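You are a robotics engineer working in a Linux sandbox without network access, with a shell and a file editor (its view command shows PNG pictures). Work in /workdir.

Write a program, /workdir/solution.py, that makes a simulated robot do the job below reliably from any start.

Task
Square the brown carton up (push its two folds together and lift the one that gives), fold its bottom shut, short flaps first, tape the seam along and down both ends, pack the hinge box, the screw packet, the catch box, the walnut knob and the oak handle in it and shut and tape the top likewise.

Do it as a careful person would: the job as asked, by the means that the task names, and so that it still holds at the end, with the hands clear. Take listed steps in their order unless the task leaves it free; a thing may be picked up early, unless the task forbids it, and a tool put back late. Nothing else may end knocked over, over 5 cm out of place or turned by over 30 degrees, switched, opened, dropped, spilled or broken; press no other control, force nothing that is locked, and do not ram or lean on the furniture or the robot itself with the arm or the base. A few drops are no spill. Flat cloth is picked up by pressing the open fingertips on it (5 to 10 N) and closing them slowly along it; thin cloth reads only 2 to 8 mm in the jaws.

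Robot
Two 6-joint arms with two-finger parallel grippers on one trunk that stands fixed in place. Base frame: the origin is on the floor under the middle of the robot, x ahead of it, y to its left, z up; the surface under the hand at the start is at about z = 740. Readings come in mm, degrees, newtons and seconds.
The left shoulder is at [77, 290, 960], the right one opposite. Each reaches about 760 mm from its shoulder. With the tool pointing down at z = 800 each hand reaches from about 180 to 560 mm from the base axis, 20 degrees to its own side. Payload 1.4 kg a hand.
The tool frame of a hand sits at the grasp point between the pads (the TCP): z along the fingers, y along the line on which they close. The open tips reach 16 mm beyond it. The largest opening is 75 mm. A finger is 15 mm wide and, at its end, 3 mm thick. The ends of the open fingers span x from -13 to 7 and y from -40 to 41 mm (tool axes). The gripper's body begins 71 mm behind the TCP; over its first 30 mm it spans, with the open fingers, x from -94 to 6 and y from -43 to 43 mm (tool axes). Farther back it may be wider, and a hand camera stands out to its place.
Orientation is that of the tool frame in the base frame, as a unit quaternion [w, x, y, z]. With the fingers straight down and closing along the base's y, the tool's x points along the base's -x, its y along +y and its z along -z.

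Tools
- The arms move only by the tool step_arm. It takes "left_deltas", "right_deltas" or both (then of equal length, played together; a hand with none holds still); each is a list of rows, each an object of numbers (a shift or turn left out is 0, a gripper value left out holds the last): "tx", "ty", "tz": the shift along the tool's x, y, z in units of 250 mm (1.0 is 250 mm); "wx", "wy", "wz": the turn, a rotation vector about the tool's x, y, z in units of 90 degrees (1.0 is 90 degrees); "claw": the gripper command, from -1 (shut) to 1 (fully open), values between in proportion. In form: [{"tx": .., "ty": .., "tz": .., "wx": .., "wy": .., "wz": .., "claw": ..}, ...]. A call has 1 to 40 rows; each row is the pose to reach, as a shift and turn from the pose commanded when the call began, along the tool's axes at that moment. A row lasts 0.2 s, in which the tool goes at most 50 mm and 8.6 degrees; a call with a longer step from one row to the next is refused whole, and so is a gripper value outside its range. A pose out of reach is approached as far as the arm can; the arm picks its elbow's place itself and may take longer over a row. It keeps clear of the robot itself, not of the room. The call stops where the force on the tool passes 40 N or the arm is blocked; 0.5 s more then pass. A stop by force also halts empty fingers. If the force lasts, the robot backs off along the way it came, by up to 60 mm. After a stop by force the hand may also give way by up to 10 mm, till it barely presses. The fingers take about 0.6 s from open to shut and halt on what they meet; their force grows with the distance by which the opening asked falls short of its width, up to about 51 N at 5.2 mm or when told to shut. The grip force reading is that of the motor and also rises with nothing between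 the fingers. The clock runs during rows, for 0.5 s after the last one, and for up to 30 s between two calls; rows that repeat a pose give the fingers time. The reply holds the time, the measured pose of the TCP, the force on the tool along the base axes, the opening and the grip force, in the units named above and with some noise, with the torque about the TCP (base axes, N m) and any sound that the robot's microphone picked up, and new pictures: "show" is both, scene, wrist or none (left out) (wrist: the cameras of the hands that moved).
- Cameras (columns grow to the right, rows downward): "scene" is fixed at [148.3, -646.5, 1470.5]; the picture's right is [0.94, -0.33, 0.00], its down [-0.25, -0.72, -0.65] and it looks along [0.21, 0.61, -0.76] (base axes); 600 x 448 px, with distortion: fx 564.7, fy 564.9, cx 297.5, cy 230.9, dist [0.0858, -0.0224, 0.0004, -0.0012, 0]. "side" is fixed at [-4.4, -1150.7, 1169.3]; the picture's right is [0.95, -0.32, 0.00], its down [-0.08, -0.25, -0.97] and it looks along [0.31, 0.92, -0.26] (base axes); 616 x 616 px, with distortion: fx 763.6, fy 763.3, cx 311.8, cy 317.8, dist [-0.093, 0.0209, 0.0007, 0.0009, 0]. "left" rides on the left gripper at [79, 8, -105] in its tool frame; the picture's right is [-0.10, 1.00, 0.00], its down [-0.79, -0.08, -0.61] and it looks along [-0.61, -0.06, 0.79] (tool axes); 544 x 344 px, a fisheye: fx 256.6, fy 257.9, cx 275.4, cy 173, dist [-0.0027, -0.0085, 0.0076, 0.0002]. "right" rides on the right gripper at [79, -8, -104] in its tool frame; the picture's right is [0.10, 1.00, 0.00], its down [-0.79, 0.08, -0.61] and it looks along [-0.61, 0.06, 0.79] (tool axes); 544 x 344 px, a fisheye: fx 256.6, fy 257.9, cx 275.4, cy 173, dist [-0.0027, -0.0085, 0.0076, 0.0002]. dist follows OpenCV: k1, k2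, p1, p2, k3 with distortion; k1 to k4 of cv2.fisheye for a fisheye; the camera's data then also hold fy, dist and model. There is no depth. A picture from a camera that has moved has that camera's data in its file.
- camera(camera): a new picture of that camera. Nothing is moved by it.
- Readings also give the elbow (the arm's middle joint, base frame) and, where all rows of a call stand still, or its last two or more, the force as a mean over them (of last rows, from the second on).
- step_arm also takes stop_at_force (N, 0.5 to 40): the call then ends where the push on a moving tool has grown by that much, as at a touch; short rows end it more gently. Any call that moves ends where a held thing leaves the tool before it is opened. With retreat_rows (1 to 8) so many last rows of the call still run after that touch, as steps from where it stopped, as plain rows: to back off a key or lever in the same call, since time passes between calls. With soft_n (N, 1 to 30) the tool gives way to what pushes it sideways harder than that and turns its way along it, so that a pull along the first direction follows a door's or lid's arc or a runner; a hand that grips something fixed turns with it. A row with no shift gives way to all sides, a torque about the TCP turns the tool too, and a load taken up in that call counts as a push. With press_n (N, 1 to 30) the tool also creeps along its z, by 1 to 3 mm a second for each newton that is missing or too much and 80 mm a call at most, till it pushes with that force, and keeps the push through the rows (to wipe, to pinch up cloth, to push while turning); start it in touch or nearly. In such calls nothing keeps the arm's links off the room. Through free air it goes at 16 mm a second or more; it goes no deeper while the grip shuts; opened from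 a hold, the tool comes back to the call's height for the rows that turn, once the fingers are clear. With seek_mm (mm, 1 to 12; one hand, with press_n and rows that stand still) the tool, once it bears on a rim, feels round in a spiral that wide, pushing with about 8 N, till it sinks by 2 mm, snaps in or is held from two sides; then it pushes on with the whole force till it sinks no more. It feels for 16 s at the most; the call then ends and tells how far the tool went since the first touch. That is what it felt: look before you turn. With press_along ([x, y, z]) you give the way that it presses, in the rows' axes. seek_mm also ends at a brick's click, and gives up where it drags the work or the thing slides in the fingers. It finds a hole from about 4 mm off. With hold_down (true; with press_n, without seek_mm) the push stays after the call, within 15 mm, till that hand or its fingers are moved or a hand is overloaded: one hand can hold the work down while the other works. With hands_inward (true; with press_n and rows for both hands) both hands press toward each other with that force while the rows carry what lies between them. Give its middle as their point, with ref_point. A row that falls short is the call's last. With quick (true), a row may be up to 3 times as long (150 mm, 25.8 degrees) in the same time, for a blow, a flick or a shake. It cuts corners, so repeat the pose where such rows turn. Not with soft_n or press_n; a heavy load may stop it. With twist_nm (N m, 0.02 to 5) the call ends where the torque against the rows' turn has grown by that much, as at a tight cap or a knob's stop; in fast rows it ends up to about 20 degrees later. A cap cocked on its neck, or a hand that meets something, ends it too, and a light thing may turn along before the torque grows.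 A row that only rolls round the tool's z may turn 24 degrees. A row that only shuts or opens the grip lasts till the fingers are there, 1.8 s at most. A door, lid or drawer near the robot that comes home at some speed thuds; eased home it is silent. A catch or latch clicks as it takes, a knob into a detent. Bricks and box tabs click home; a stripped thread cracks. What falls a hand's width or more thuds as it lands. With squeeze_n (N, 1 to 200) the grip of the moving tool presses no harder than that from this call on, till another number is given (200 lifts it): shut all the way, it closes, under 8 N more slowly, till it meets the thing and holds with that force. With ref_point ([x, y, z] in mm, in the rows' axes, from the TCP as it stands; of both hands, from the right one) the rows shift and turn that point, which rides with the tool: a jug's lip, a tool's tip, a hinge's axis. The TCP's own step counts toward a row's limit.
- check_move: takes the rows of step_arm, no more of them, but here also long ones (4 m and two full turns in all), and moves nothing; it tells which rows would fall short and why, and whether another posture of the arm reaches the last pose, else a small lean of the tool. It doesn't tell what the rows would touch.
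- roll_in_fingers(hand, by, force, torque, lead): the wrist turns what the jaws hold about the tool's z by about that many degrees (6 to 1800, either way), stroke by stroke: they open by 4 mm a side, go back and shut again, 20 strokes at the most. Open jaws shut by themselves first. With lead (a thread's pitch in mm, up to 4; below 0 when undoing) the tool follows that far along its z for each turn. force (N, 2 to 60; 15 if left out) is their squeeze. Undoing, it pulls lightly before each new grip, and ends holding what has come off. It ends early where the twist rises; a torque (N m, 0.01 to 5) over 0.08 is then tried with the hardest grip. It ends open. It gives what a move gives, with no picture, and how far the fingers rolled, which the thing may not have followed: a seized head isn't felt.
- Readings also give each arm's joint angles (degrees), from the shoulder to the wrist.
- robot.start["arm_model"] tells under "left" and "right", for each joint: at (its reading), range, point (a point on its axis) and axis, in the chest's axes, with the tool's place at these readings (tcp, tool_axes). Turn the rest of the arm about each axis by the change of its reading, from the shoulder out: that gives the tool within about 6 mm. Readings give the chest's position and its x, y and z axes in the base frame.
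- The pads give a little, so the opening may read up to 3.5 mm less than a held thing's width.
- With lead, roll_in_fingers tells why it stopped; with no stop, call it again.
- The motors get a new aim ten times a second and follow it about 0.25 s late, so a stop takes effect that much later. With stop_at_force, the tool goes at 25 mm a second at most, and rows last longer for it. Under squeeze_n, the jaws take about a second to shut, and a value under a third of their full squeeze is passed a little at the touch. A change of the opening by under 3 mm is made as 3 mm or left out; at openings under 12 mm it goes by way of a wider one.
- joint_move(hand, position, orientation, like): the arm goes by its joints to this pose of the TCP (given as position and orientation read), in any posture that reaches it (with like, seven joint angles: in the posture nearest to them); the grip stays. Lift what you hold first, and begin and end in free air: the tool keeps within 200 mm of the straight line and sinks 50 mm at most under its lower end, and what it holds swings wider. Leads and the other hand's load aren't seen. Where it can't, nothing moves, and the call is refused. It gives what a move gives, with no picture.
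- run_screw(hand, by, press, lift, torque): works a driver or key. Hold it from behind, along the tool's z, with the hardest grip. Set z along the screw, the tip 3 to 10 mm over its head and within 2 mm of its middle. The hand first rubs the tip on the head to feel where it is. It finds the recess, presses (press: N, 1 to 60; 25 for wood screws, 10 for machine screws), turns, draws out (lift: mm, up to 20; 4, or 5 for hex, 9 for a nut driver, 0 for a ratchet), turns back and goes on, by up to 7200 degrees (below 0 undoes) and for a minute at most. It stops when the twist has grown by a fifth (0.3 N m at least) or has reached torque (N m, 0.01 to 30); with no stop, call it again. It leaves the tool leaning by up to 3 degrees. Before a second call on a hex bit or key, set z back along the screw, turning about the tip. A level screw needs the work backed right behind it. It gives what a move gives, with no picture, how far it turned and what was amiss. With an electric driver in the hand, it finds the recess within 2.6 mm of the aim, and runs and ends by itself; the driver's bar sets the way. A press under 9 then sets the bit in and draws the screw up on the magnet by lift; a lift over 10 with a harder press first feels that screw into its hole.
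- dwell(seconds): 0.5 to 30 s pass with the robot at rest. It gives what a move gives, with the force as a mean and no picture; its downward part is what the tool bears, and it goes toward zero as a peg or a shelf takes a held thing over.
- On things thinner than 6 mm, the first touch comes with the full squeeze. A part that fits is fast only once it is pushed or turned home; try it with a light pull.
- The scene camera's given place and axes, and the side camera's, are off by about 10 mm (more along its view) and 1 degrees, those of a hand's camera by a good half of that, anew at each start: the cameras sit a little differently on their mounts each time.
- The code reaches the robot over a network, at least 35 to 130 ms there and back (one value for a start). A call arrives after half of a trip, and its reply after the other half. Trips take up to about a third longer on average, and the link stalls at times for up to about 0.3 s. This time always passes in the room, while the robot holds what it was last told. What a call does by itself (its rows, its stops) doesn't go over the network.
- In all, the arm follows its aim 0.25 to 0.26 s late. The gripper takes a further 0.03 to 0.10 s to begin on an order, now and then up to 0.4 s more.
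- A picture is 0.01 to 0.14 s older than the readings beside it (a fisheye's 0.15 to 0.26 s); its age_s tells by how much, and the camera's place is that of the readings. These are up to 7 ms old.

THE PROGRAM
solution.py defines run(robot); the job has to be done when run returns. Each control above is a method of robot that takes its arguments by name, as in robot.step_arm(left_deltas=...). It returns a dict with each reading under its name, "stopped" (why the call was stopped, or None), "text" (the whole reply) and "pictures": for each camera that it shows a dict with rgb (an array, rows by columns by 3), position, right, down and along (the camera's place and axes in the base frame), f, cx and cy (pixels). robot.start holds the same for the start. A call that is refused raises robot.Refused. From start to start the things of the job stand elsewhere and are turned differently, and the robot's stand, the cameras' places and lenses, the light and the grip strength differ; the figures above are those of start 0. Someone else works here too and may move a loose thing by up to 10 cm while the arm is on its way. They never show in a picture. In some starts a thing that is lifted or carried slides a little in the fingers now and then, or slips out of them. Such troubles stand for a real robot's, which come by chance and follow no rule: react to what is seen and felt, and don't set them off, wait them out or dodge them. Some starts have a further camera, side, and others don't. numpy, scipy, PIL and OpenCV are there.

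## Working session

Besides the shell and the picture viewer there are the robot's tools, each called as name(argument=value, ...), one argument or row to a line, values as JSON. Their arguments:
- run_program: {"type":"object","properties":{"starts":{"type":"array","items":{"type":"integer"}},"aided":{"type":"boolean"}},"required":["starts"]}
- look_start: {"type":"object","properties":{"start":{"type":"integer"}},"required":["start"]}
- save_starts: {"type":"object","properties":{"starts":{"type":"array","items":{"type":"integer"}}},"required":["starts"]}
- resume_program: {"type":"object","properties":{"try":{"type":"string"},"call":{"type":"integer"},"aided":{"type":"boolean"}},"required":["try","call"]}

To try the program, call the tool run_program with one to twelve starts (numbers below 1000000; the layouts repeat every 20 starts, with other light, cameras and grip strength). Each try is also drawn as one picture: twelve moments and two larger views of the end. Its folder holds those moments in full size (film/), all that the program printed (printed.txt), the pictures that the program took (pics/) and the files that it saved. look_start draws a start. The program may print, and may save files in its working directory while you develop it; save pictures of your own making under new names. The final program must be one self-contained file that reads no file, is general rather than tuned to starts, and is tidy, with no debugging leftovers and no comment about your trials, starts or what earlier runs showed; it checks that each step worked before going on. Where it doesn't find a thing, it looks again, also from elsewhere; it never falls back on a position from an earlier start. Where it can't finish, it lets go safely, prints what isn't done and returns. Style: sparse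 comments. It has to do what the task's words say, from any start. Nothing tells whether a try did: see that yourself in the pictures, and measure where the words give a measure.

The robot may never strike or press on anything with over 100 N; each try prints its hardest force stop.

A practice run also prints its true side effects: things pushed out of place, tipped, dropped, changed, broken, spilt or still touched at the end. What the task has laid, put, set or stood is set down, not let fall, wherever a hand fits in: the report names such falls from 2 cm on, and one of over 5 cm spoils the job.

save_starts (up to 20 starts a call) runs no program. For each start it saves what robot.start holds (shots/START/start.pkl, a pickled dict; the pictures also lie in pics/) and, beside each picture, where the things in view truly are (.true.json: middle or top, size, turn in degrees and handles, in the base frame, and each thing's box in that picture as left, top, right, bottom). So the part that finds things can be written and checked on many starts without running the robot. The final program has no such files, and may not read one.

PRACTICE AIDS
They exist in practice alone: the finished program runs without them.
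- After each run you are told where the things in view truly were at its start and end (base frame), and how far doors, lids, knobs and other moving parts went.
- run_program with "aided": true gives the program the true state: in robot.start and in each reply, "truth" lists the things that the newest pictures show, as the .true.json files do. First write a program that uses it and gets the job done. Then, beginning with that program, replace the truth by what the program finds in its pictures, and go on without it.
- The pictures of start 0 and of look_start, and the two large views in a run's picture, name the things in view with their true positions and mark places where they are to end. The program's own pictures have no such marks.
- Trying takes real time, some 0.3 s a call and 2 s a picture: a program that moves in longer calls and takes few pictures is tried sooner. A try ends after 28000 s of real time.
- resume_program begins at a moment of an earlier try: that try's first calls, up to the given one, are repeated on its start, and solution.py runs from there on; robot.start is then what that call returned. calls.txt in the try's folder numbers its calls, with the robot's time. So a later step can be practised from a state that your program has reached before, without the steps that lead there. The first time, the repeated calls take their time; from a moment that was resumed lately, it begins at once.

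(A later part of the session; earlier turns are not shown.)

View /workdir/v/m.png

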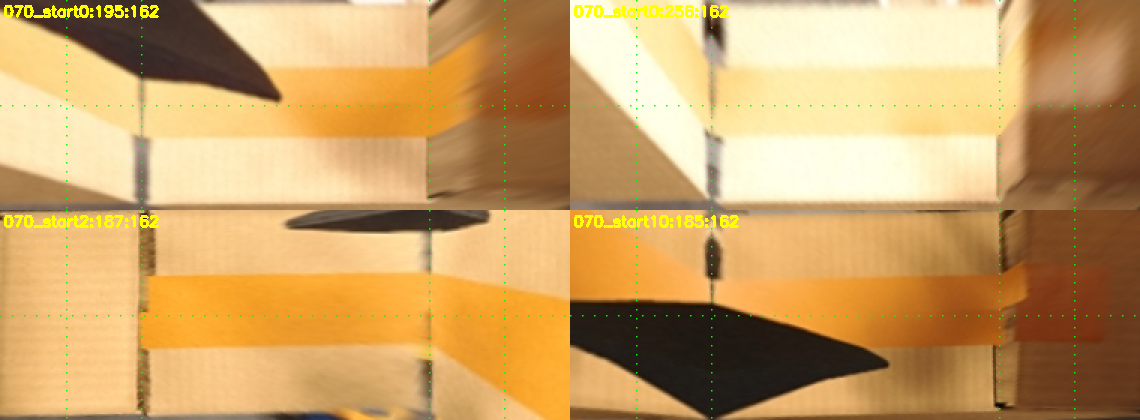

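```bash
cd /workdir && ls && ls src dev && wc -l src/*.py && cat src/10_geometry.py src/20_arm.py src/30_view.py
```

```text
__pycache__
dev
pics
runs
shots
solution.py
src
start0
v
dev:
__pycache__
b.sh
crop.py
dry.py
ed.py
fake.py
first.pkl
fitk.py
job.py
kin.py
l.sh
lib.py
main.py
mk.py
mont.py
off.py
pc.py
spy.py
sv.py
unwrap.py
vis.py
zoom.py

src:
10_geometry.py
20_arm.py
30_view.py
40_fit.py
45_shapes.py
50_rig.py
60_survey.py
70_moves.py
80_job.py
   63 src/10_geometry.py
   83 src/20_arm.py
  181 src/30_view.py
  117 src/40_fit.py
  102 src/45_shapes.py
  243 src/50_rig.py
  281 src/60_survey.py
  116 src/70_moves.py
  540 src/80_job.py
 1726 total
"""Square a flat carton up, tape its bottom, pack five fittings and tape its top (mm, degrees, N)."""
import collections
import functools
import itertools
import re
from typing import NamedTuple

import cv2
import numpy as np
from scipy.spatial.transform import Rotation

X, Y, Z = np.eye(3)
HANDS = ("left", "right")
TABLE = 740
CORNERS = np.array(list(itertools.product((0, 1), repeat=3)), float)
CUBE_FACES = np.array([[0, 1, 3, 2], [4, 5, 7, 6], [0, 1, 5, 4], [2, 3, 7, 6], [0, 2, 6, 4], [1, 3, 7, 5]])


class Failed(Exception):
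    """A step did not work."""


def vec(*values):
    return np.array(values, float)


def norm(v):
    return np.linalg.norm(v, axis=-1)


def wrap(angle, period=360):
    return (angle + period / 2) % period - period / 2


def azimuth(v):
    return np.degrees(np.arctan2(v[1], v[0]))


def heading(angle):
    """Level unit vectors along an azimuth and to its left."""
    c, s = np.cos(np.radians(angle)), np.sin(np.radians(angle))
    return vec(c, s, 0), vec(-s, c, 0)


def turn(axis, angle):
    x, y, z = axis
    k = np.array([[0, -z, y], [z, 0, -x], [-y, x, 0]])
    angle = np.radians(angle)
    return np.eye(3) + np.sin(angle) * k + (1 - np.cos(angle)) * k @ k


def turn_by(rotvec):
    angle = norm(rotvec)
    return turn(rotvec / angle, angle) if angle > 1e-9 else np.eye(3)


def lean(az, tilt, roll=0):
    """Tool axes with the fingers leaning from straight down toward an azimuth, camera underneath at roll 0."""
    return turn(Z, az) @ turn(Y, 180 - tilt) @ turn(Z, roll)


def block(x0, x1, y0, y1, z0, z1):
    return (vec(x0, y0, z0) + CORNERS * vec(x1 - x0, y1 - y0, z1 - z0))[CUBE_FACES]


# ---------------------------------------------------------------- arm kinematics

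SHOULDER = {"left": vec(60, 300, 960), "right": vec(60, -300, 960)}
UPPER, FORE, WRIST, FORE_BEND = 264, 252.2, 74, 13.76
GRASP_POINT = vec(44, 0, 166.3)
TIP = 16
LIMITS = np.array([[-140, -88, 22, -88, -88, -118], [140, 118, 175, 88, 88, 118]], float)
FLANGE = np.array([[0, 0, 1], [0, 1, 0], [-1, 0, 0]], float)


def chain(hand, q):
    """TCP, tool axes, and a point on each joint's axis with its direction."""
    out, side = heading(q[0])
    angles = np.radians([q[1], q[1] + q[2] - FORE_BEND, q[1] + q[2] + q[3]])
    links = vec(UPPER, FORE, WRIST)[:, None] * (np.sin(angles)[:, None] * out + np.cos(angles)[:, None] * Z)
    points = SHOULDER[hand] + np.cumsum([0 * out, 20 * out, *links, 0 * out], axis=0)
    pitched = turn(Z, q[0]) @ turn(Y, q[1] + q[2] + q[3] - 90)
    R = pitched @ turn(Z, q[4]) @ turn(X, q[5]) @ FLANGE
    return points[4] + R @ GRASP_POINT, R, points, np.array([Z, side, side, side, pitched[:, 2], R[:, 2]])


def forward(hand, q):
    return chain(hand, q)[:2]


def inverse(hand, p, R):
    """Joint angles for a pose; beyond reach the elbow angle runs on below its limit."""
    w = p - R @ GRASP_POINT - SHOULDER[hand]
    az = azimuth(w)
    m = turn(Z, -az) @ R @ FLANGE.T
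    pitch = np.arctan2(-m[2, 0], m[0, 0])
    r, z = np.hypot(w[0], w[1]) - 20 - WRIST * np.cos(pitch), w[2] + WRIST * np.sin(pitch)
    excess = max(0, np.hypot(r, z) - (UPPER + FORE - 1))
    d = max(np.hypot(r, z) - excess, 20)
    lift = np.degrees(np.arctan2(r, z) - np.arccos((UPPER ** 2 + d * d - FORE ** 2) / (2 * UPPER * d)))
    elbow = 180 + FORE_BEND - np.degrees(np.arccos((UPPER ** 2 + FORE ** 2 - d * d) / (2 * UPPER * FORE)))
    return vec(az, lift, elbow - excess, wrap(np.degrees(pitch) + 90 - lift - elbow),
               np.degrees(np.arcsin(np.clip(m[1, 0], -1, 1))), np.degrees(np.arctan2(-m[1, 2], m[1, 1])))


def joint_margin(q):
    return min((q - LIMITS[0]).min(), (LIMITS[1] - q).min())


FINGER_BALLS = np.array([[0, 2, 12, 4], [-5, 4, -10, 9], [-15, 7, -34, 14], [-48, 5, -48, 12], [-4, 13, -61, 10],
                         [-80, 6, -66, 13]], float)
HAND_BALLS = np.array([[-12, 26, -88, 17], [-12, -26, -88, 17], [-75, 26, -88, 17], [-75, -26, -88, 17],
                       [-40, 0, -130, 30], [82, 0, -114, 17]], float)
ARM_RADII = vec(35, 37, 52, 35, 35, 35, 55, 42, 42, 42, 55, 50)
BALL_RADII = np.r_[FINGER_BALLS[:, 3], FINGER_BALLS[:, 3], HAND_BALLS[:, 3], ARM_RADII]


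def balls(hand, q, opening):
    """Centres of spheres that cover an arm, from the fingertips to its foot."""
    p, R, points, axes = chain(hand, q)
    finger = FINGER_BALLS[:, :3] + opening / 2 * Y
    t = vec(0, 0.25, 0.5, 0.75)[:, None]
    return np.vstack([p + np.vstack([finger, finger * (1, -1, 1), HAND_BALLS[:, :3]]) @ R.T,
                      points[4] + 10 * axes[4], points[4] + 66 * axes[4], points[3] + t * (points[2] - points[3]),
                      points[2] + t * (points[1] - points[2]), points[1], points[0] - 60 * Z])


SERVO_GIVE = np.degrees(1 / vec(320, 380, 330, 13.5, 13.5, 11))
GEAR_GIVE = vec(0.04, 0.04, 0.06, 0.3, 0.3, 0.3)
GEAR_PLAY = vec(0.08, 0, 0, 0.1, 0.1, 0.1)


def torques(hand, q, point, force):
    _, _, points, axes = chain(hand, q)
    return np.cross(axes, point - points) @ force / 1000


def sag(hand, q, outer=0):
    """How far the joints yield beyond their encoders to the arm's weight and to outer torques."""
    _, R, points, axes = chain(hand, q)
    centres = np.array([(points[1] + points[2]) / 2, (points[2] + points[3]) / 2, (points[3] + points[4]) / 2,
                        points[4] + 20 * R[:, 2], points[4] + R @ vec(10, 0, 80)])
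    weights = np.triu(np.ones((6, 5)), -1) * vec(12, 9, 4.5, 4, 7)
    moments = np.einsum("jm,jmk->jk", weights, centres - points[:, None]) / 1000
    torque = outer + axes[:, 1] * moments[:, 0] - axes[:, 0] * moments[:, 1]
    return GEAR_GIVE * torque + GEAR_PLAY * np.tanh(torque / 0.1)


# ---------------------------------------------------------------- pictures

def project(lens, pose, points):
    """Pixels of base-frame points; those outside the field go far off the picture."""
    x, y, z = np.moveaxis((points - pose[0]) @ pose[1], -1, 0)
    k = lens["dist"]
    if lens["model"] == "fisheye":
        r = np.hypot(x, y) + 1e-9
        t = np.arctan2(r, z)
        s = t * np.polyval([*k[3::-1], 1], t * t) / r
        u, v, seen = x * s, y * s, t < 1.4
    else:
        a, b = x / np.maximum(z, 1), y / np.maximum(z, 1)
        r2 = a * a + b * b
        s = 1 + r2 * (k[0] + r2 * (k[1] + r2 * k[4]))
        u = a * s + 2 * k[2] * a * b + k[3] * (r2 + 2 * a * a)
        v = b * s + 2 * k[3] * a * b + k[2] * (r2 + 2 * b * b)
        seen = r2 < 1.2
    return np.where(seen[..., None], np.stack([lens["f"] * u + lens["cx"], lens["fy"] * v + lens["cy"]], -1), -1e4)


def rays(lens, pose, pixels):
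    m = (np.asarray(pixels, float) - (lens["cx"], lens["cy"])) / (lens["f"], lens["fy"])
    k = lens["dist"]
    fisheye = lens["model"] == "fisheye"
    r = t = norm(m)[..., None] + 1e-9
    for _ in range(5):
        t = r / np.polyval([*k[3::-1], 1] if fisheye else [k[4], k[1], k[0], 1], t * t)
    t = t if fisheye else np.arctan(t)
    return np.concatenate([m / r * np.sin(t), np.cos(t)], -1) @ pose[1].T


def sample(image, pixels, border=0):
    uv = np.float32(pixels).reshape(-1, pixels.shape[-2], 2)
    values = cv2.remap(image, uv[..., 0], uv[..., 1], cv2.INTER_LINEAR, borderValue=border)
    return values.reshape(pixels.shape[:-1] + image.shape[2:])


def rim_points(faces, count):
    """Points along each side of each face."""
    t = np.arange(count)[:, None] / count
    return faces[:, :, None] * (1 - t) + np.roll(faces, -1, 1)[:, :, None] * t


def silhouette(lens, pose, faces):
    mask = np.zeros(lens["rgb"].shape[:2], np.uint8)
    for outline in project(lens, pose, rim_points(faces, 6)).reshape(len(faces), -1, 2):
        outline = outline[outline[:, 0] > -1e3]
        if len(outline) > 2:
            cv2.fillPoly(mask, [np.int32(outline * 8)], 1, shift=3)
    return mask


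@functools.lru_cache
def home_error(hand, *offsets):
    home = inverse(hand, SHOULDER[hand] * (0, 0.5, 1) + 320 * X, lean(0, 0))
    return forward(hand, home + offsets)[0] - forward(hand, home)[0]


class Calibration:
    """Errors of both arms (joint zeros, place, camera mount) and of the fixed camera, with their certainty."""

    ARM_SPREAD = [0.5, 0.5, 0.5, 2.5, 2.5, 1.5, 5, 5, 5, 0.4, 0.4, 0.4]
    PART = {"left": slice(0, 12), "right": slice(12, 24), "scene": slice(24, 30)}

    def __init__(self):
        self.spread = np.r_[self.ARM_SPREAD, self.ARM_SPREAD, 8, 8, 15, 0.8, 0.8, 0.8]
        self.values = np.zeros(30)
        self.mount = {hand: np.zeros(3) for hand in HANDS}

    def arm(self, hand, change=0):
        """Joint offsets and base shift; the readings are nearly right in place at the home pose."""
        x = self.values[self.PART[hand]] + change
        return x[:6], x[6:9] - home_error(hand, *x[:6])

    def camera(self, view, change=0, slack=0):
        x = self.values[self.PART[view.name]] + change
        if view.name == "scene":
            return view.place + view.axes @ x[:3], view.axes @ turn_by(x[3:])
        offsets, shift = self.arm(view.name, change)
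        p, R = forward(view.name, view.joints[view.name] + offsets + view.slack + slack)
        tilt = R @ turn_by(x[9:])
        return p + shift + TIP * R[:, 2] + tilt @ (view.place + self.mount[view.name] - TIP * Z), tilt @ view.axes


FINGER_HULL = np.array([[5, 0, 16], [-3, 0, 16], [5, 3, 16], [7, 0, -71], [7, 22, -50], [7, 22, -71], [-94, 0, -65]])
PLATFORM_TOP = np.array([[[160, -480, 860], [160, 480, 860], [-60, 480, 860], [-60, -480, 860]]], float)


class View:
    """A picture with the arms' state when it was taken. A hand camera's place is kept in tool axes."""

    def __init__(self, name, lens, joints, openings, calibration):
        self.name, self.lens, self.openings, self.calibration = name, lens, openings, calibration
        self.joints = {hand: q + sag(hand, q) for hand, q in joints.items()}
        self.place = np.array(lens["position"], float)
        self.axes = Rotation.from_matrix(np.transpose([lens["right"], lens["down"], lens["along"]])).as_matrix()
        self.slack = np.zeros(6)
        if name in HANDS:
            p, R = forward(name, joints[name])
            self.place, self.axes = R.T @ (self.place - p), R.T @ self.axes
        self.mask_robot()
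        self.tones, self.headroom = self.even_out()

    @property
    def pose(self):
        return self.calibration.camera(self)

    def mask_robot(self):
        pose, lens = self.pose, self.lens
        hidden = silhouette(lens, pose, PLATFORM_TOP)
        for hand in HANDS:
            offsets, shift = self.calibration.arm(hand)
            centres = balls(hand, self.joints[hand] + offsets, self.openings[hand]) + shift
            sizes = 1.15 * lens["f"] * (BALL_RADII + 6) / np.maximum(norm(centres - pose[0]), 40)
            first = -len(ARM_RADII) if hand == self.name else 0
            for (u, v), size in zip(project(lens, pose, centres)[first:], sizes[first:]):
                cv2.circle(hidden, (int(u), int(v)), int(size), 1, -1)
        if self.name in HANDS:
            mount = self.calibration.mount[self.name]
            rows, columns = np.indices(hidden.shape)
            own = np.uint8((rows > lens["cy"] + 0.36 * lens["f"])
                           | (np.hypot(columns - lens["cx"], rows - lens["cy"]) > 1.08 * lens["f"]))
            for side in (1, -1):
                finger = (FINGER_HULL + self.openings[self.name] / 2 * Y) * (1, side, 1)
                pixels = project(lens, (self.place + mount, self.axes), finger)
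                cv2.fillConvexPoly(own, cv2.convexHull(np.int32(pixels)), 1)
            hidden |= cv2.dilate(own, np.ones((11, 11) if mount.any() else (35, 35), np.uint8))
        self.clear = 1 - hidden

    def even_out(self):
        """Log colours relative to the bare table, freed of vignetting, and the room left up to white."""
        rgb = cv2.GaussianBlur(np.float32(self.lens["rgb"]), (0, 0), 0.7) + 8
        rows, columns = np.indices(rgb.shape[:2], np.float32)
        r2 = ((columns - self.lens["cx"]) ** 2 + (rows - self.lens["cy"]) ** 2) / self.lens["f"] ** 2
        tones = np.log(rgb)
        if self.name in HANDS:
            inner, outer = (np.percentile(tones[ring, 0], 99.5) for ring in (r2 < 0.3, abs(r2 - 0.9) < 0.15))
            tones += np.float32(np.clip((inner - outer) / 0.7, 0, 0.3)) * r2[..., None]
        spots = np.stack(np.meshgrid(np.arange(230, 600, 12.0), np.arange(-600, 350, 12.0), [TABLE]), -1).reshape(-1, 3)
        pixels = project(self.lens, self.pose, spots)
        colours = sample(tones, pixels)[sample(np.float32(self.clear), pixels) > 0.99]
        grey = np.log(vec(108, 105, 103))
        if len(colours) > 20:
            warmth = colours[:, 0] - colours[:, 2] + (colours[:, 1] > np.log(228))
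            grey = np.median(colours[warmth <= np.percentile(warmth, 40)], axis=0)
        return tones - np.float32(grey), np.clip(np.log(255) - grey[0], 0.28, 1)

    def cue(self, kind, lowest=0):
        """How much each pixel looks like a kind of surface, up to 1; NaN where the robot is in the way."""
        r, g, b = np.moveaxis(self.tones, -1, 0)
        warm, light = (r - b) / (0.2 + 0.5 * self.headroom), r / self.headroom
        value = {"card": lambda: 0.8 * (np.maximum(warm, 0) + np.clip(light, -0.3, 1)),
                 "blue": lambda: -1.2 * warm,
                 "white": lambda: 1.3 * np.minimum(r, b) / self.headroom - np.maximum(warm - 0.25, 0),
                 "warm": lambda: np.minimum(1.2 * warm + 0.5 * np.minimum(light, 3 * warm), 1.5 + 4 * r),
                 "walnut": lambda: np.minimum((r - g) / 0.22, 1.3 - 3 * light)}[kind]()
        return np.where(self.clear, np.clip(value, lowest, 1), np.nan).astype(np.float32)


def find_mount(views):
    """How far a hand's camera sits off its given place, from both fingertips seen before the carton."""
    view = views[0]
    nominal = (view.place, view.axes)
    tips = np.array([[5, side * (view.openings[view.name] / 2 + 1.8), TIP] for side in (-1, 1)])
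    seen = []
    for u, v in np.int32(project(view.lens, nominal, tips)):
        patches = [np.float32(other.lens["rgb"][v - 32:v + 33, u - 32:u + 33]) @ vec(1.5, 0, -0.5) for other in views]
        level = np.max([patch / np.percentile(patch, 70) for patch in patches], axis=0)
        labels = cv2.connectedComponents(np.uint8(level < 0.8))[1]
        rows, columns = np.nonzero(labels == np.bincount(labels[-1], labels[-1] > 0).argmax())
        if rows.min() == 0:
            raise Failed("the fingertips were not found in the hand camera")
        seen.append((u - 32 + columns[rows <= rows.min() + 2].mean(), v - 32 + rows.min()))
    shift = np.zeros(3)
    for _ in range(3):
        miss, slope = slopes(lambda d: (project(view.lens, nominal, tips - shift - d) - seen).ravel(), 3)
        shift -= np.linalg.solve(slope.T @ slope + np.eye(3) / 25, slope.T @ miss + shift / 25)
    return shift
```

```bash
cd /workdir && cat src/40_fit.py src/45_shapes.py src/50_rig.py
```

```text
# ---------------------------------------------------------------- fitting shapes to outlines

SLACK_SPREAD = vec(0.12, 0.05, 0.05, 0.25, 0.25, 0.5)
BLOOM = 0.3


def outline(view, pose, faces, count):
    """Which rim points of the faces lie on their common outline, with pixels and outward normals."""
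    points = rim_points(faces, count)[:, :, 1:]
    sides = (np.roll(faces, -1, 1) - faces)[:, :, None]
    pixels = project(view.lens, pose, points).reshape(-1, 2)
    along = project(view.lens, pose, points + 0.01 * sides).reshape(-1, 2) - pixels
    normals = along[:, ::-1] * (1, -1) / (norm(along)[:, None] + 1e-9)
    mask = np.float32(silhouette(view.lens, pose, faces))
    step = sample(mask, pixels - 2.2 * normals, np.nan) - sample(mask, pixels + 2.2 * normals, np.nan)
    index = np.flatnonzero(abs(step) > 0.8)
    return index, pixels[index], (normals * np.sign(step)[:, None])[index]


def rim_of(faces, count):
    return rim_points(faces, count)[:, :, 1:].reshape(-1, 3)


def search(shape, state, views, cues, span, step, turns=(0,), count=5):
    """The shift and turn of a shape (x, y, yaw, ...) that best sets it off from its background, and that contrast."""
    line = np.arange(-(span // step), span // step + 1) * step
    shifts = np.stack(np.meshgrid(line, line, [0.0]), -1).reshape(-1, 1, 3)
    best = (np.array(state, float), -1)
    poses = [view.pose for view in views]
    for angle in turns:
        trial = np.array(state, float)
        trial[2] += angle
        faces = shape(trial)
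        total, seen, wanted = np.zeros(len(shifts)), 0, 1
        for view, pose, cue in zip(views, poses, cues):
            index, pixels, normals = outline(view, pose, faces, count)
            if len(index) < 4:
                continue
            points = rim_of(faces, count)[index]
            out = rays(view.lens, pose, pixels + normals) - rays(view.lens, pose, pixels)
            out *= max(step, 3) / norm(out)[:, None]
            inner, outer = (sample(cue, project(view.lens, pose, points + side * out + shifts), np.nan)
                            for side in (-1, 1))
            total += np.nansum(np.clip(inner - outer, -1, 1), axis=1)
            seen, wanted = seen + np.isfinite(inner - outer).sum(axis=1), wanted + len(index)
        score = total / np.maximum(seen, 0.7 * wanted)
        if score.max() > best[1]:
            trial[:2] += shifts[score.argmax(), 0, :2]
            best = (trial, score.max())
    return best


def edges(view, cue, faces, count, reach):
    """Where the cue drops across the outline: rim point numbers, pixels, normals, and how many were looked for."""
    index, pixels, normals = outline(view, view.pose, faces, count)
    if not len(index):
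        return index, pixels, normals, 0
    steps = np.arange(-reach - 1.5, reach + 1.6, 0.5)
    profile = sample(cue, pixels[:, None] + steps[:, None] * normals[:, None], np.nan)
    steps = steps[3:-3]
    drop = profile[:, :-6] - profile[:, 6:]
    visible = np.isfinite(drop[:, abs(steps) <= 3]).all(axis=1)
    drop = np.nan_to_num(drop) * (1 - 0.3 * (steps / reach) ** 2)
    peak = drop.max(axis=1, keepdims=True)
    weight = np.maximum(drop - 0.6 * peak, 0) * (abs(steps - steps[drop.argmax(axis=1)][:, None]) < 2.6) + 1e-9
    found = pixels + normals * (weight @ steps / weight.sum(axis=1) - BLOOM)[:, None]
    good = visible & (peak[:, 0] > 0.18)
    return index[good], found[good], normals[good], visible.sum()


def slopes(function, size, step=0.02):
    value = function(np.zeros(size))
    return value, np.array([(function(step * unit) - value) / step for unit in np.eye(size)]).T


def fit(shape, state, spread, views, cues, reaches=(8, 6, 4, 3, 3), count=12, starts=None, calibrate=False):
    """Least squares of a shape's state on its outlines; gives it with the share of the outline that agrees."""
    prior, state = np.array(state, float), np.array(state, float)
    calibration, size = views[0].calibration, len(prior)
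    spreads = np.r_[spread, calibration.spread, np.tile(SLACK_SPREAD, len(views))]
    for view in views:
        view.slack = np.zeros(6)
    for reach in reaches:
        offset = np.r_[state - prior, calibration.values * calibrate, np.ravel([view.slack for view in views])]
        normal, gradient = np.diag(spreads ** -2.0), offset / spreads ** 2
        agreeing = wanted = 0
        for number, (view, cue) in enumerate(zip(views, cues)):
            index, found, normals, visible = edges(view, cue, shape(starts[number] if starts else state), count, reach)
            wanted += visible
            if len(index) < 4:
                continue
            pose, points = view.pose, rim_of(shape(state), count)[index]

            def misses(pose, points):
                return ((project(view.lens, pose, points) - found) * normals).sum(axis=1)

            jacobian = np.zeros((len(index), len(spreads)))
            miss, jacobian[:, :size] = slopes(lambda d: misses(pose, rim_of(shape(state + d), count)[index]), size)
            if calibrate:
                part = jacobian[:, size:][:, calibration.PART[view.name]]
                part[:] = slopes(lambda d: misses(calibration.camera(view, d), points), part.shape[1])[1]
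            if view.name in HANDS:
                part = jacobian[:, size + len(calibration.values) + 6 * number:][:, :6]
                part[:] = slopes(lambda d: misses(calibration.camera(view, slack=d), points), 6)[1]
            weight = 3 / count / (1 + (miss / (60 if starts else reach / 3)) ** 2)
            normal += jacobian.T @ (jacobian * weight[:, None])
            gradient += jacobian.T @ (weight * miss)
            agreeing += (abs(miss) < 2).sum()
        change = -np.linalg.solve(normal, gradient)
        state += change[:size]
        calibration.values += change[size:][:len(calibration.values)]
        for view, slack in zip(views, change[-6 * len(views):].reshape(-1, 6)):
            view.slack = view.slack + slack
        starts = None
    return state, agreeing / max(wanted, 2 * count)


# ---------------------------------------------------------------- the things of the job

def placed(state, points):
    """Points given about a thing's foot, in the base frame."""
    return np.asarray(points, float) @ turn(Z, state[2]).T + vec(state[0], state[1], TABLE)


def flat_shape(state):
    """The flat carton's four panels, about the middle of the long wall that lies on the table."""
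    panels = (-94, 7.5, 36, 11.5, 112), (36, 11.5, 224, 11.5, 114), (-94, 0.5, 94, 0.5, 114), (94, 0.5, 224, 4, 112)
    return placed(state, [[[x0, -y, z0], [x1, -y, z1], [x1, y, z1], [x0, y, z0]] for x0, z0, x1, z1, y in panels])


HALF_LENGTH, HALF_WIDTH, WALL, FLAP = 95, 65, 97, 65


class Form(NamedTuple):
    """How the squared carton rests: with its other end open or shut, standing or lying with the worked end in front."""

    rim: float
    lying: bool

    def shape(self, state):
        """State: x, y and yaw, skew, and the angles of the worked end's flaps (long, short, long, short)."""
        ring = np.array([[-1, -1, 0], [1, -1, 0], [1, 1, 0], [-1, 1, 0]]) @ np.array(
            [HALF_LENGTH * X, HALF_WIDTH * heading(90 + state[3])[0], Z])
        faces = [ring] if self.rim < WALL + FLAP else []
        for a, b, angle in zip(ring, np.roll(ring, -1, 0), state[4:]):
            along, top = (b - a) / norm(b - a), self.rim * Z
            c, d, flap = a + 2 * along + top, b - 2 * along + top, turn(along, -angle) @ (FLAP * Z)
            faces += [[a, b, b + top, a + top], [c, d, d + flap, c + flap]]
        if self.lying:
            faces = (faces - (self.rim - WALL / 2) * Z) @ turn(X, -90) + ring[2, 1] * Z
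        return placed(state, faces)


SLEEVE, INVERTED = Form(WALL + FLAP, True), Form(WALL + FLAP, False)
ON_ITS_SIDE, UPRIGHT = Form(WALL + 2, True), Form(WALL + 2, False)


def drum(x, y, radius, z0, z1):
    ring = np.array([vec(x, y, 0) + radius * heading(30 * i)[0] for i in range(13)])
    sides = [[a + z0 * Z, b + z0 * Z, b + z1 * Z, a + z1 * Z] for a, b in zip(ring, ring[1:])]
    return np.array(sides + [ring[[i, i + 1, 10 - i, 11 - i]] + z1 * Z for i in range(5)])


def gun_shape(state):
    """The blue parts of the tape gun lying on its side: the handle and the hub of the roll."""
    return placed(state, np.vstack([block(-152, -29, -28, -6, 13, 45), drum(30, 12, 35, 54, 55)[12:]]))


def placard_shape(state):
    return placed(state, [[[-210, 0, 0], [210, 0, 0], [210, 96, 265], [-210, 96, 265]]])


class Fitting(NamedTuple):
    name: str
    size: tuple
    cue: str

    @property
    def turns(self):
        return (0,) if self.size[0] == self.size[1] else range(0, 180, 10)

    def shape(self, state):
        """State: x, y, yaw and the height of its foot above the table."""
        length, width, height = self.size
        if length == width:
            faces = np.vstack([drum(0, 0, 19, 20, 32), drum(0, 0, 13, 0, 6)[:12]])
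        else:
            faces = block(-length / 2, length / 2, -width / 2, width / 2, 0, height)
        return placed(state, faces + state[3] * Z)


FITTINGS = (Fitting("screw packet", (56, 40, 30), "warm"), Fitting("hinge box", (80, 42, 26), "blue"),
            Fitting("walnut knob", (38, 38, 34), "walnut"), Fitting("catch box", (60, 32, 22), "white"),
            Fitting("oak handle", (90, 18, 25), "warm"))


def solid(state, x0, x1, y0, y1, z0, z1, tilt=0):
    """An obstacle: a box about a thing's foot, as centre, axes and half sizes."""
    axes = turn(Z, state[2]) @ turn(X, tilt)
    return placed(state, 0 * Z) + axes @ vec(x0 + x1, y0 + y1, z0 + z1) / 2, axes, vec(x1 - x0, y1 - y0, z1 - z0) / 2


def distances(points, solids):
    """Signed distance from each point to the nearest of the solids."""
    centres, axes, halves = (np.array(part) for part in zip(*solids))
    beyond = abs((points - centres[:, None]) @ axes) - halves[:, None]
    return (norm(np.maximum(beyond, 0)) + np.minimum(beyond.max(axis=2), 0)).min(axis=0)


def bounds(state, faces, margin=0):
    points = (faces.reshape(-1, 3) - placed(state, 0 * Z)) @ turn(Z, state[2])
    return solid(state, *np.c_[points.min(axis=0) - margin, points.max(axis=0) + margin].ravel())


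def gun_solids(state):
    return [solid(state, -154, -20, -30, -4, 0, 47), solid(state, -20, 80, -38, 62, 0, 58),
            solid(state, 60, 154, -63, 0, 0, 58)]


# ---------------------------------------------------------------- moving the arms

class Aim(NamedTuple):
    """Where a point of the tool (the fingertips, or `at` in tool axes) truly is to be, and how hard it pushes."""

    point: np.ndarray
    axes: np.ndarray
    opening: float
    push: np.ndarray = np.zeros(3)
    at: np.ndarray = TIP * Z

    @property
    def tcp(self):
        return self.point - self.axes @ self.at

    def moved(self, shift):
        return self._replace(point=self.point + shift, push=0 * Z)

    def backed(self, distance):
        return self.moved(-distance * self.axes[:, 2])


def turn_between(a, b):
    return np.degrees(Rotation.from_matrix(b @ a.T).as_rotvec())


class Rig:
    """The two arms, commanded in true coordinates and kept clear of known obstacles."""

    def __init__(self, robot):
        self.robot = robot
        self.calibration = Calibration()
        self.pose, self.joints, self.opening, self.force = {}, {}, {}, {}
        self.read(robot.start)
        self.command = dict(self.pose)
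        self.asked = dict(self.opening)
        self.last = dict.fromkeys(HANDS)
        self.load = dict.fromkeys(HANDS)
        self.adrift = set()
        self.random = np.random.default_rng(0)
        self.room = {"table": [solid(0 * Z, -2e3, 2e3, -2e3, 2e3, -500, 0)],
                     "body": [solid(0 * Z, -300, 169, -500, 500, -500, 126), solid(0 * Z, -70, -20, -25, 25, 0, 900)]}

    def read(self, reply):
        for hand in HANDS:
            if hand + "_position" in reply:
                w, *xyz = reply[hand + "_orientation"]
                self.pose[hand] = vec(*reply[hand + "_position"]), Rotation.from_quat([*xyz, w]).as_matrix()
                self.joints[hand] = inverse(hand, *self.pose[hand])
                self.opening[hand] = reply[hand + "_opening"]
                self.force[hand] = vec(*reply[hand + "_wrist_force"])

    def look(self, name, lens=None):
        lens = lens or self.robot.camera(camera=name)["pictures"][name]
        return View(name, lens, self.joints, dict(self.opening), self.calibration)

    def wait(self, seconds):
        self.read(self.robot.dwell(seconds=seconds))

    def posture(self, hand, aim):
        return inverse(hand, aim.tcp - self.calibration.arm(hand)[1], aim.axes)

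    def aim_at(self, hand, q, opening):
        p, R = forward(hand, q)
        return Aim(p + self.calibration.arm(hand)[1] + TIP * R[:, 2], R, opening)

    def where(self, hand, at=TIP * Z):
        """The hand's true pose, from the readings."""
        q = self.joints[hand]
        lag = q - inverse(hand, *self.command[hand])
        outer = np.sign(lag) * np.maximum(abs(lag) - 0.3, 0) / SERVO_GIVE
        aim = self.aim_at(hand, q + self.calibration.arm(hand)[0] + sag(hand, q, outer), self.asked[hand])
        return aim._replace(point=aim.tcp + aim.axes @ at, at=at)

    def servo_angles(self, hand, aim, load):
        """The joint angles to ask for so that the soft arm ends at the aim."""
        q = self.posture(hand, aim)
        outer = torques(hand, q, aim.point, -aim.push) if aim.push.any() else 0
        if load:
            outer = outer + torques(hand, q, aim.tcp + aim.axes @ load[1], -load[0] * Z)
        return q - self.calibration.arm(hand)[0] - sag(hand, q, outer) - SERVO_GIVE * outer

    def order(self, hand, aim):
        q = self.servo_angles(hand, aim, self.load[hand])
        if joint_margin(q) < -4:
            raise Failed(f"a pose is out of the {hand} arm's reach")
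        return forward(hand, np.clip(q, LIMITS[0] + 4.2, LIMITS[1] - 4.2))

    def glide(self, step=12, spin=5, rest=2, squeeze=None, **paths):
        """Move one or both hands straight from aim to aim, in step with each other; gives the replies' text."""
        paths = {hand: [path] if isinstance(path, Aim) else path for hand, path in paths.items()}
        tracks = {hand: [] for hand in paths}
        now = {hand: self.last[hand] or self.where(hand) for hand in paths}
        for leg in zip(*paths.values()):
            rows = 1
            for hand, aim in zip(paths, leg):
                (p0, R0), (p1, R1) = (tracks[hand] or [self.command[hand]])[-1][:2], self.order(hand, aim)
                rows = max(rows, int(np.ceil(max(norm(p1 - p0) / step, norm(turn_between(R0, R1)) / spin))))
            for hand, aim in zip(paths, leg):
                old = now[hand]
                start, swing = old.tcp + old.axes @ aim.at, turn_between(old.axes, aim.axes)
                for t in np.arange(1, rows + 1) / rows:
                    between = aim._replace(point=start + t * (aim.point - start), axes=turn_by(t * swing) @ old.axes,
                                           push=old.push + t * (aim.push - old.push))
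                    tracks[hand].append((*self.order(hand, between), aim.opening))
                now[hand] = aim
        self.last.update(now)
        return self.play({hand: track + track[-1:] * rest for hand, track in tracks.items()}, squeeze)

    def play(self, tracks, squeeze=None):
        text = ""
        while any(tracks.values()):
            arguments = {"squeeze_n": squeeze} if squeeze else {}
            for hand, track in tracks.items():
                p0, R0 = self.command[hand]
                rows = [np.r_[R0.T @ (p - p0) / 250, R0.T @ turn_between(R0, R) / 90, np.clip(width / 37.5 - 1, -1, 1)]
                        for p, R, width in track[:40]]
                arguments[hand + "_deltas"] = [dict(zip("tx ty tz wx wy wz claw".split(), row.tolist())) for row in rows]
            try:
                reply = self.robot.step_arm(**arguments)
            except self.robot.Refused as refusal:
                self.last.update(dict.fromkeys(tracks))
                raise Failed(f"a move was refused: {refusal}") from None
            self.read(reply)
            text += reply["text"]
            stop, played = reply["stopped"] or ("out of reach" if "short by" in reply["text"] else None), 40
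            for hand, track in tracks.items():
                *self.command[hand], self.asked[hand] = track[:40][-1]
                if stop:
                    self.command[hand] = self.pose[hand]
                    self.adrift.add(hand)
                if self.load[hand] and self.opening[hand] < 8:
                    self.load[hand] = self.last[hand] = None
                    raise Failed(f"what the {hand} hand held slipped out")
            if stop:
                if "left the tool" not in stop:
                    self.last.update(dict.fromkeys(tracks))
                    raise Failed(f"a move ended early: {stop}")
                played = int(re.search(r"\d+", stop + " 40").group())
            tracks = {hand: track[played:] or track[-1:] * 2 * bool(stop) for hand, track in tracks.items()}
        return text

    def grip(self, hand, opening, squeeze=None):
        self.glide(rest=4, squeeze=squeeze, **{hand: (self.last[hand] or self.where(hand))._replace(opening=opening)})
        return self.opening[hand]

    def settle(self, force=3, **aims):
        """Lower the hands till they bear on something; gives the aims at those heights."""
        for _ in range(8):
            self.glide(step=5, **{hand: aim._replace(push=-force * Z) for hand, aim in aims.items()})
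            drops = {hand: aim.point[2] - self.where(hand, aim.at).point[2] for hand, aim in aims.items()}
            aims = {hand: aim.moved(-drops[hand] * Z) for hand, aim in aims.items()}
            if max(drops.values()) < 1:
                return aims
        raise Failed("no surface was felt")

    def spheres(self, hand, q, opening, load=None):
        centres, radii = balls(hand, q, opening), BALL_RADII
        if load:
            p, R = forward(hand, q)
            centres, radii = np.vstack([p + load[2][:, :3] @ R.T, centres]), np.r_[load[2][:, 3], radii]
        return centres + self.calibration.arm(hand)[1], radii

    def obstacles(self, *without):
        return [part for name, parts in self.room.items() if name not in without for part in parts]

    def clearance(self, hand, q, opening, solids, load=None, other=None):
        centres, radii = self.spheres(hand, q, opening, load)
        own = norm(centres[:-10, None] - centres[-5:]) - radii[:-10, None] - radii[-5:]
        gaps = distances(centres[:-3], solids)
        if other is not None:
            gaps = np.minimum(gaps, (norm(centres[:-3, None] - other[0]) - other[1]).min(axis=1) - 6)
        return min((gaps - radii[:-3]).min(), own.min() + 6)

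    def ease(self, hand, aim, solids, load=None, other=None):
        """Room to spare at an aim, in mm, a degree short of a joint's limit counting as 2 mm."""
        q = self.posture(hand, aim)
        spare = 2 * (joint_margin(self.servo_angles(hand, aim, load)) - 4)
        return spare if spare < -30 else min(spare, self.clearance(hand, q, aim.opening, solids, load, other))

    def other_arm(self, hand):
        other = HANDS[hand == "left"]
        return self.spheres(other, self.posture(other, self.where(other)), self.opening[other], self.load[other])

    def route(self, hand, goal, opening):
        """Joint waypoints to a posture that keep clear of the room and the other arm."""
        start, solids, other = self.posture(hand, self.where(hand)), self.obstacles(), self.other_arm(hand)
        lever = vec(8, 8, 7, 4, 4, 3)

        def gap(q):
            return self.clearance(hand, q, opening, solids, self.load[hand], other)

        ends = [(start, gap(start) - 2), (goal, gap(goal) - 2)]

        def free(a, b):
            count = int(norm((b - a) * lever) / 14) + 2
            for t in self.random.permutation(np.arange(1, count + 1)) / count:
                q = a + t * (b - a)
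                if gap(q) < min(16, *[room + 0.1 * norm((q - end) * lever) for end, room in ends]):
                    return False
            return True

        def nearby(q, reach):
            change = reach * (self.random.normal(size=6) * vec(1, 0.7, 0.7, 1, 1, 1) - vec(0, 1, 0.3, 0.5, 0, 0))
            return np.clip(q + change, LIMITS[0] + 10, LIMITS[1] - 10)

        if free(start, goal):
            return [start, goal]
        onward, back = [[start]], [[goal]]
        for attempt in range(900):
            grown, facing = (onward, back) if attempt % 2 else (back, onward)
            branch = grown[self.random.integers(len(grown)) if attempt > 120 else 0]
            q = nearby(branch[-1], min(3 + attempt / 8, self.random.uniform(4, 25)))
            if free(branch[-1], q):
                grown.append(branch + [q])
                for twig in sorted(facing, key=lambda twig: norm((twig[-1] - q) * lever))[:6]:
                    if free(q, twig[-1]):
                        way = grown[-1] + twig[::-1]
                        return way if attempt % 2 else way[::-1]
        raise Failed(f"no clear way for the {hand} arm")

    def travel(self, **aims):
        """Take each hand through free air to its aim, one after the other."""
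        for hand, aim in aims.items():
            way = self.route(hand, self.posture(hand, aim), max(aim.opening, self.opening[hand]))
            postures = [a + t * (b - a) for a, b in zip(way, way[1:])
                        for t in np.linspace(0, 1, int(abs(b - a).max() / 9) + 2)[1:]]
            path = [self.aim_at(hand, q, aim.opening) for q in postures[:-1]] + [aim]
            self.glide(step=30 if self.load[hand] else 42, spin=7.5, rest=3, **{hand: path})
            if hand in self.adrift:
                self.anchor(hand)

    def anchor(self, hand):
        """After a move that ended early, make the commanded pose known again."""
        p, R = self.command[hand]
        x, y, z, w = Rotation.from_matrix(R).as_quat().tolist()
        try:
            self.read(self.robot.joint_move(hand=hand, position=p.tolist(), orientation=[w, x, y, z]))
            self.adrift.discard(hand)
        except self.robot.Refused:
            pass
```

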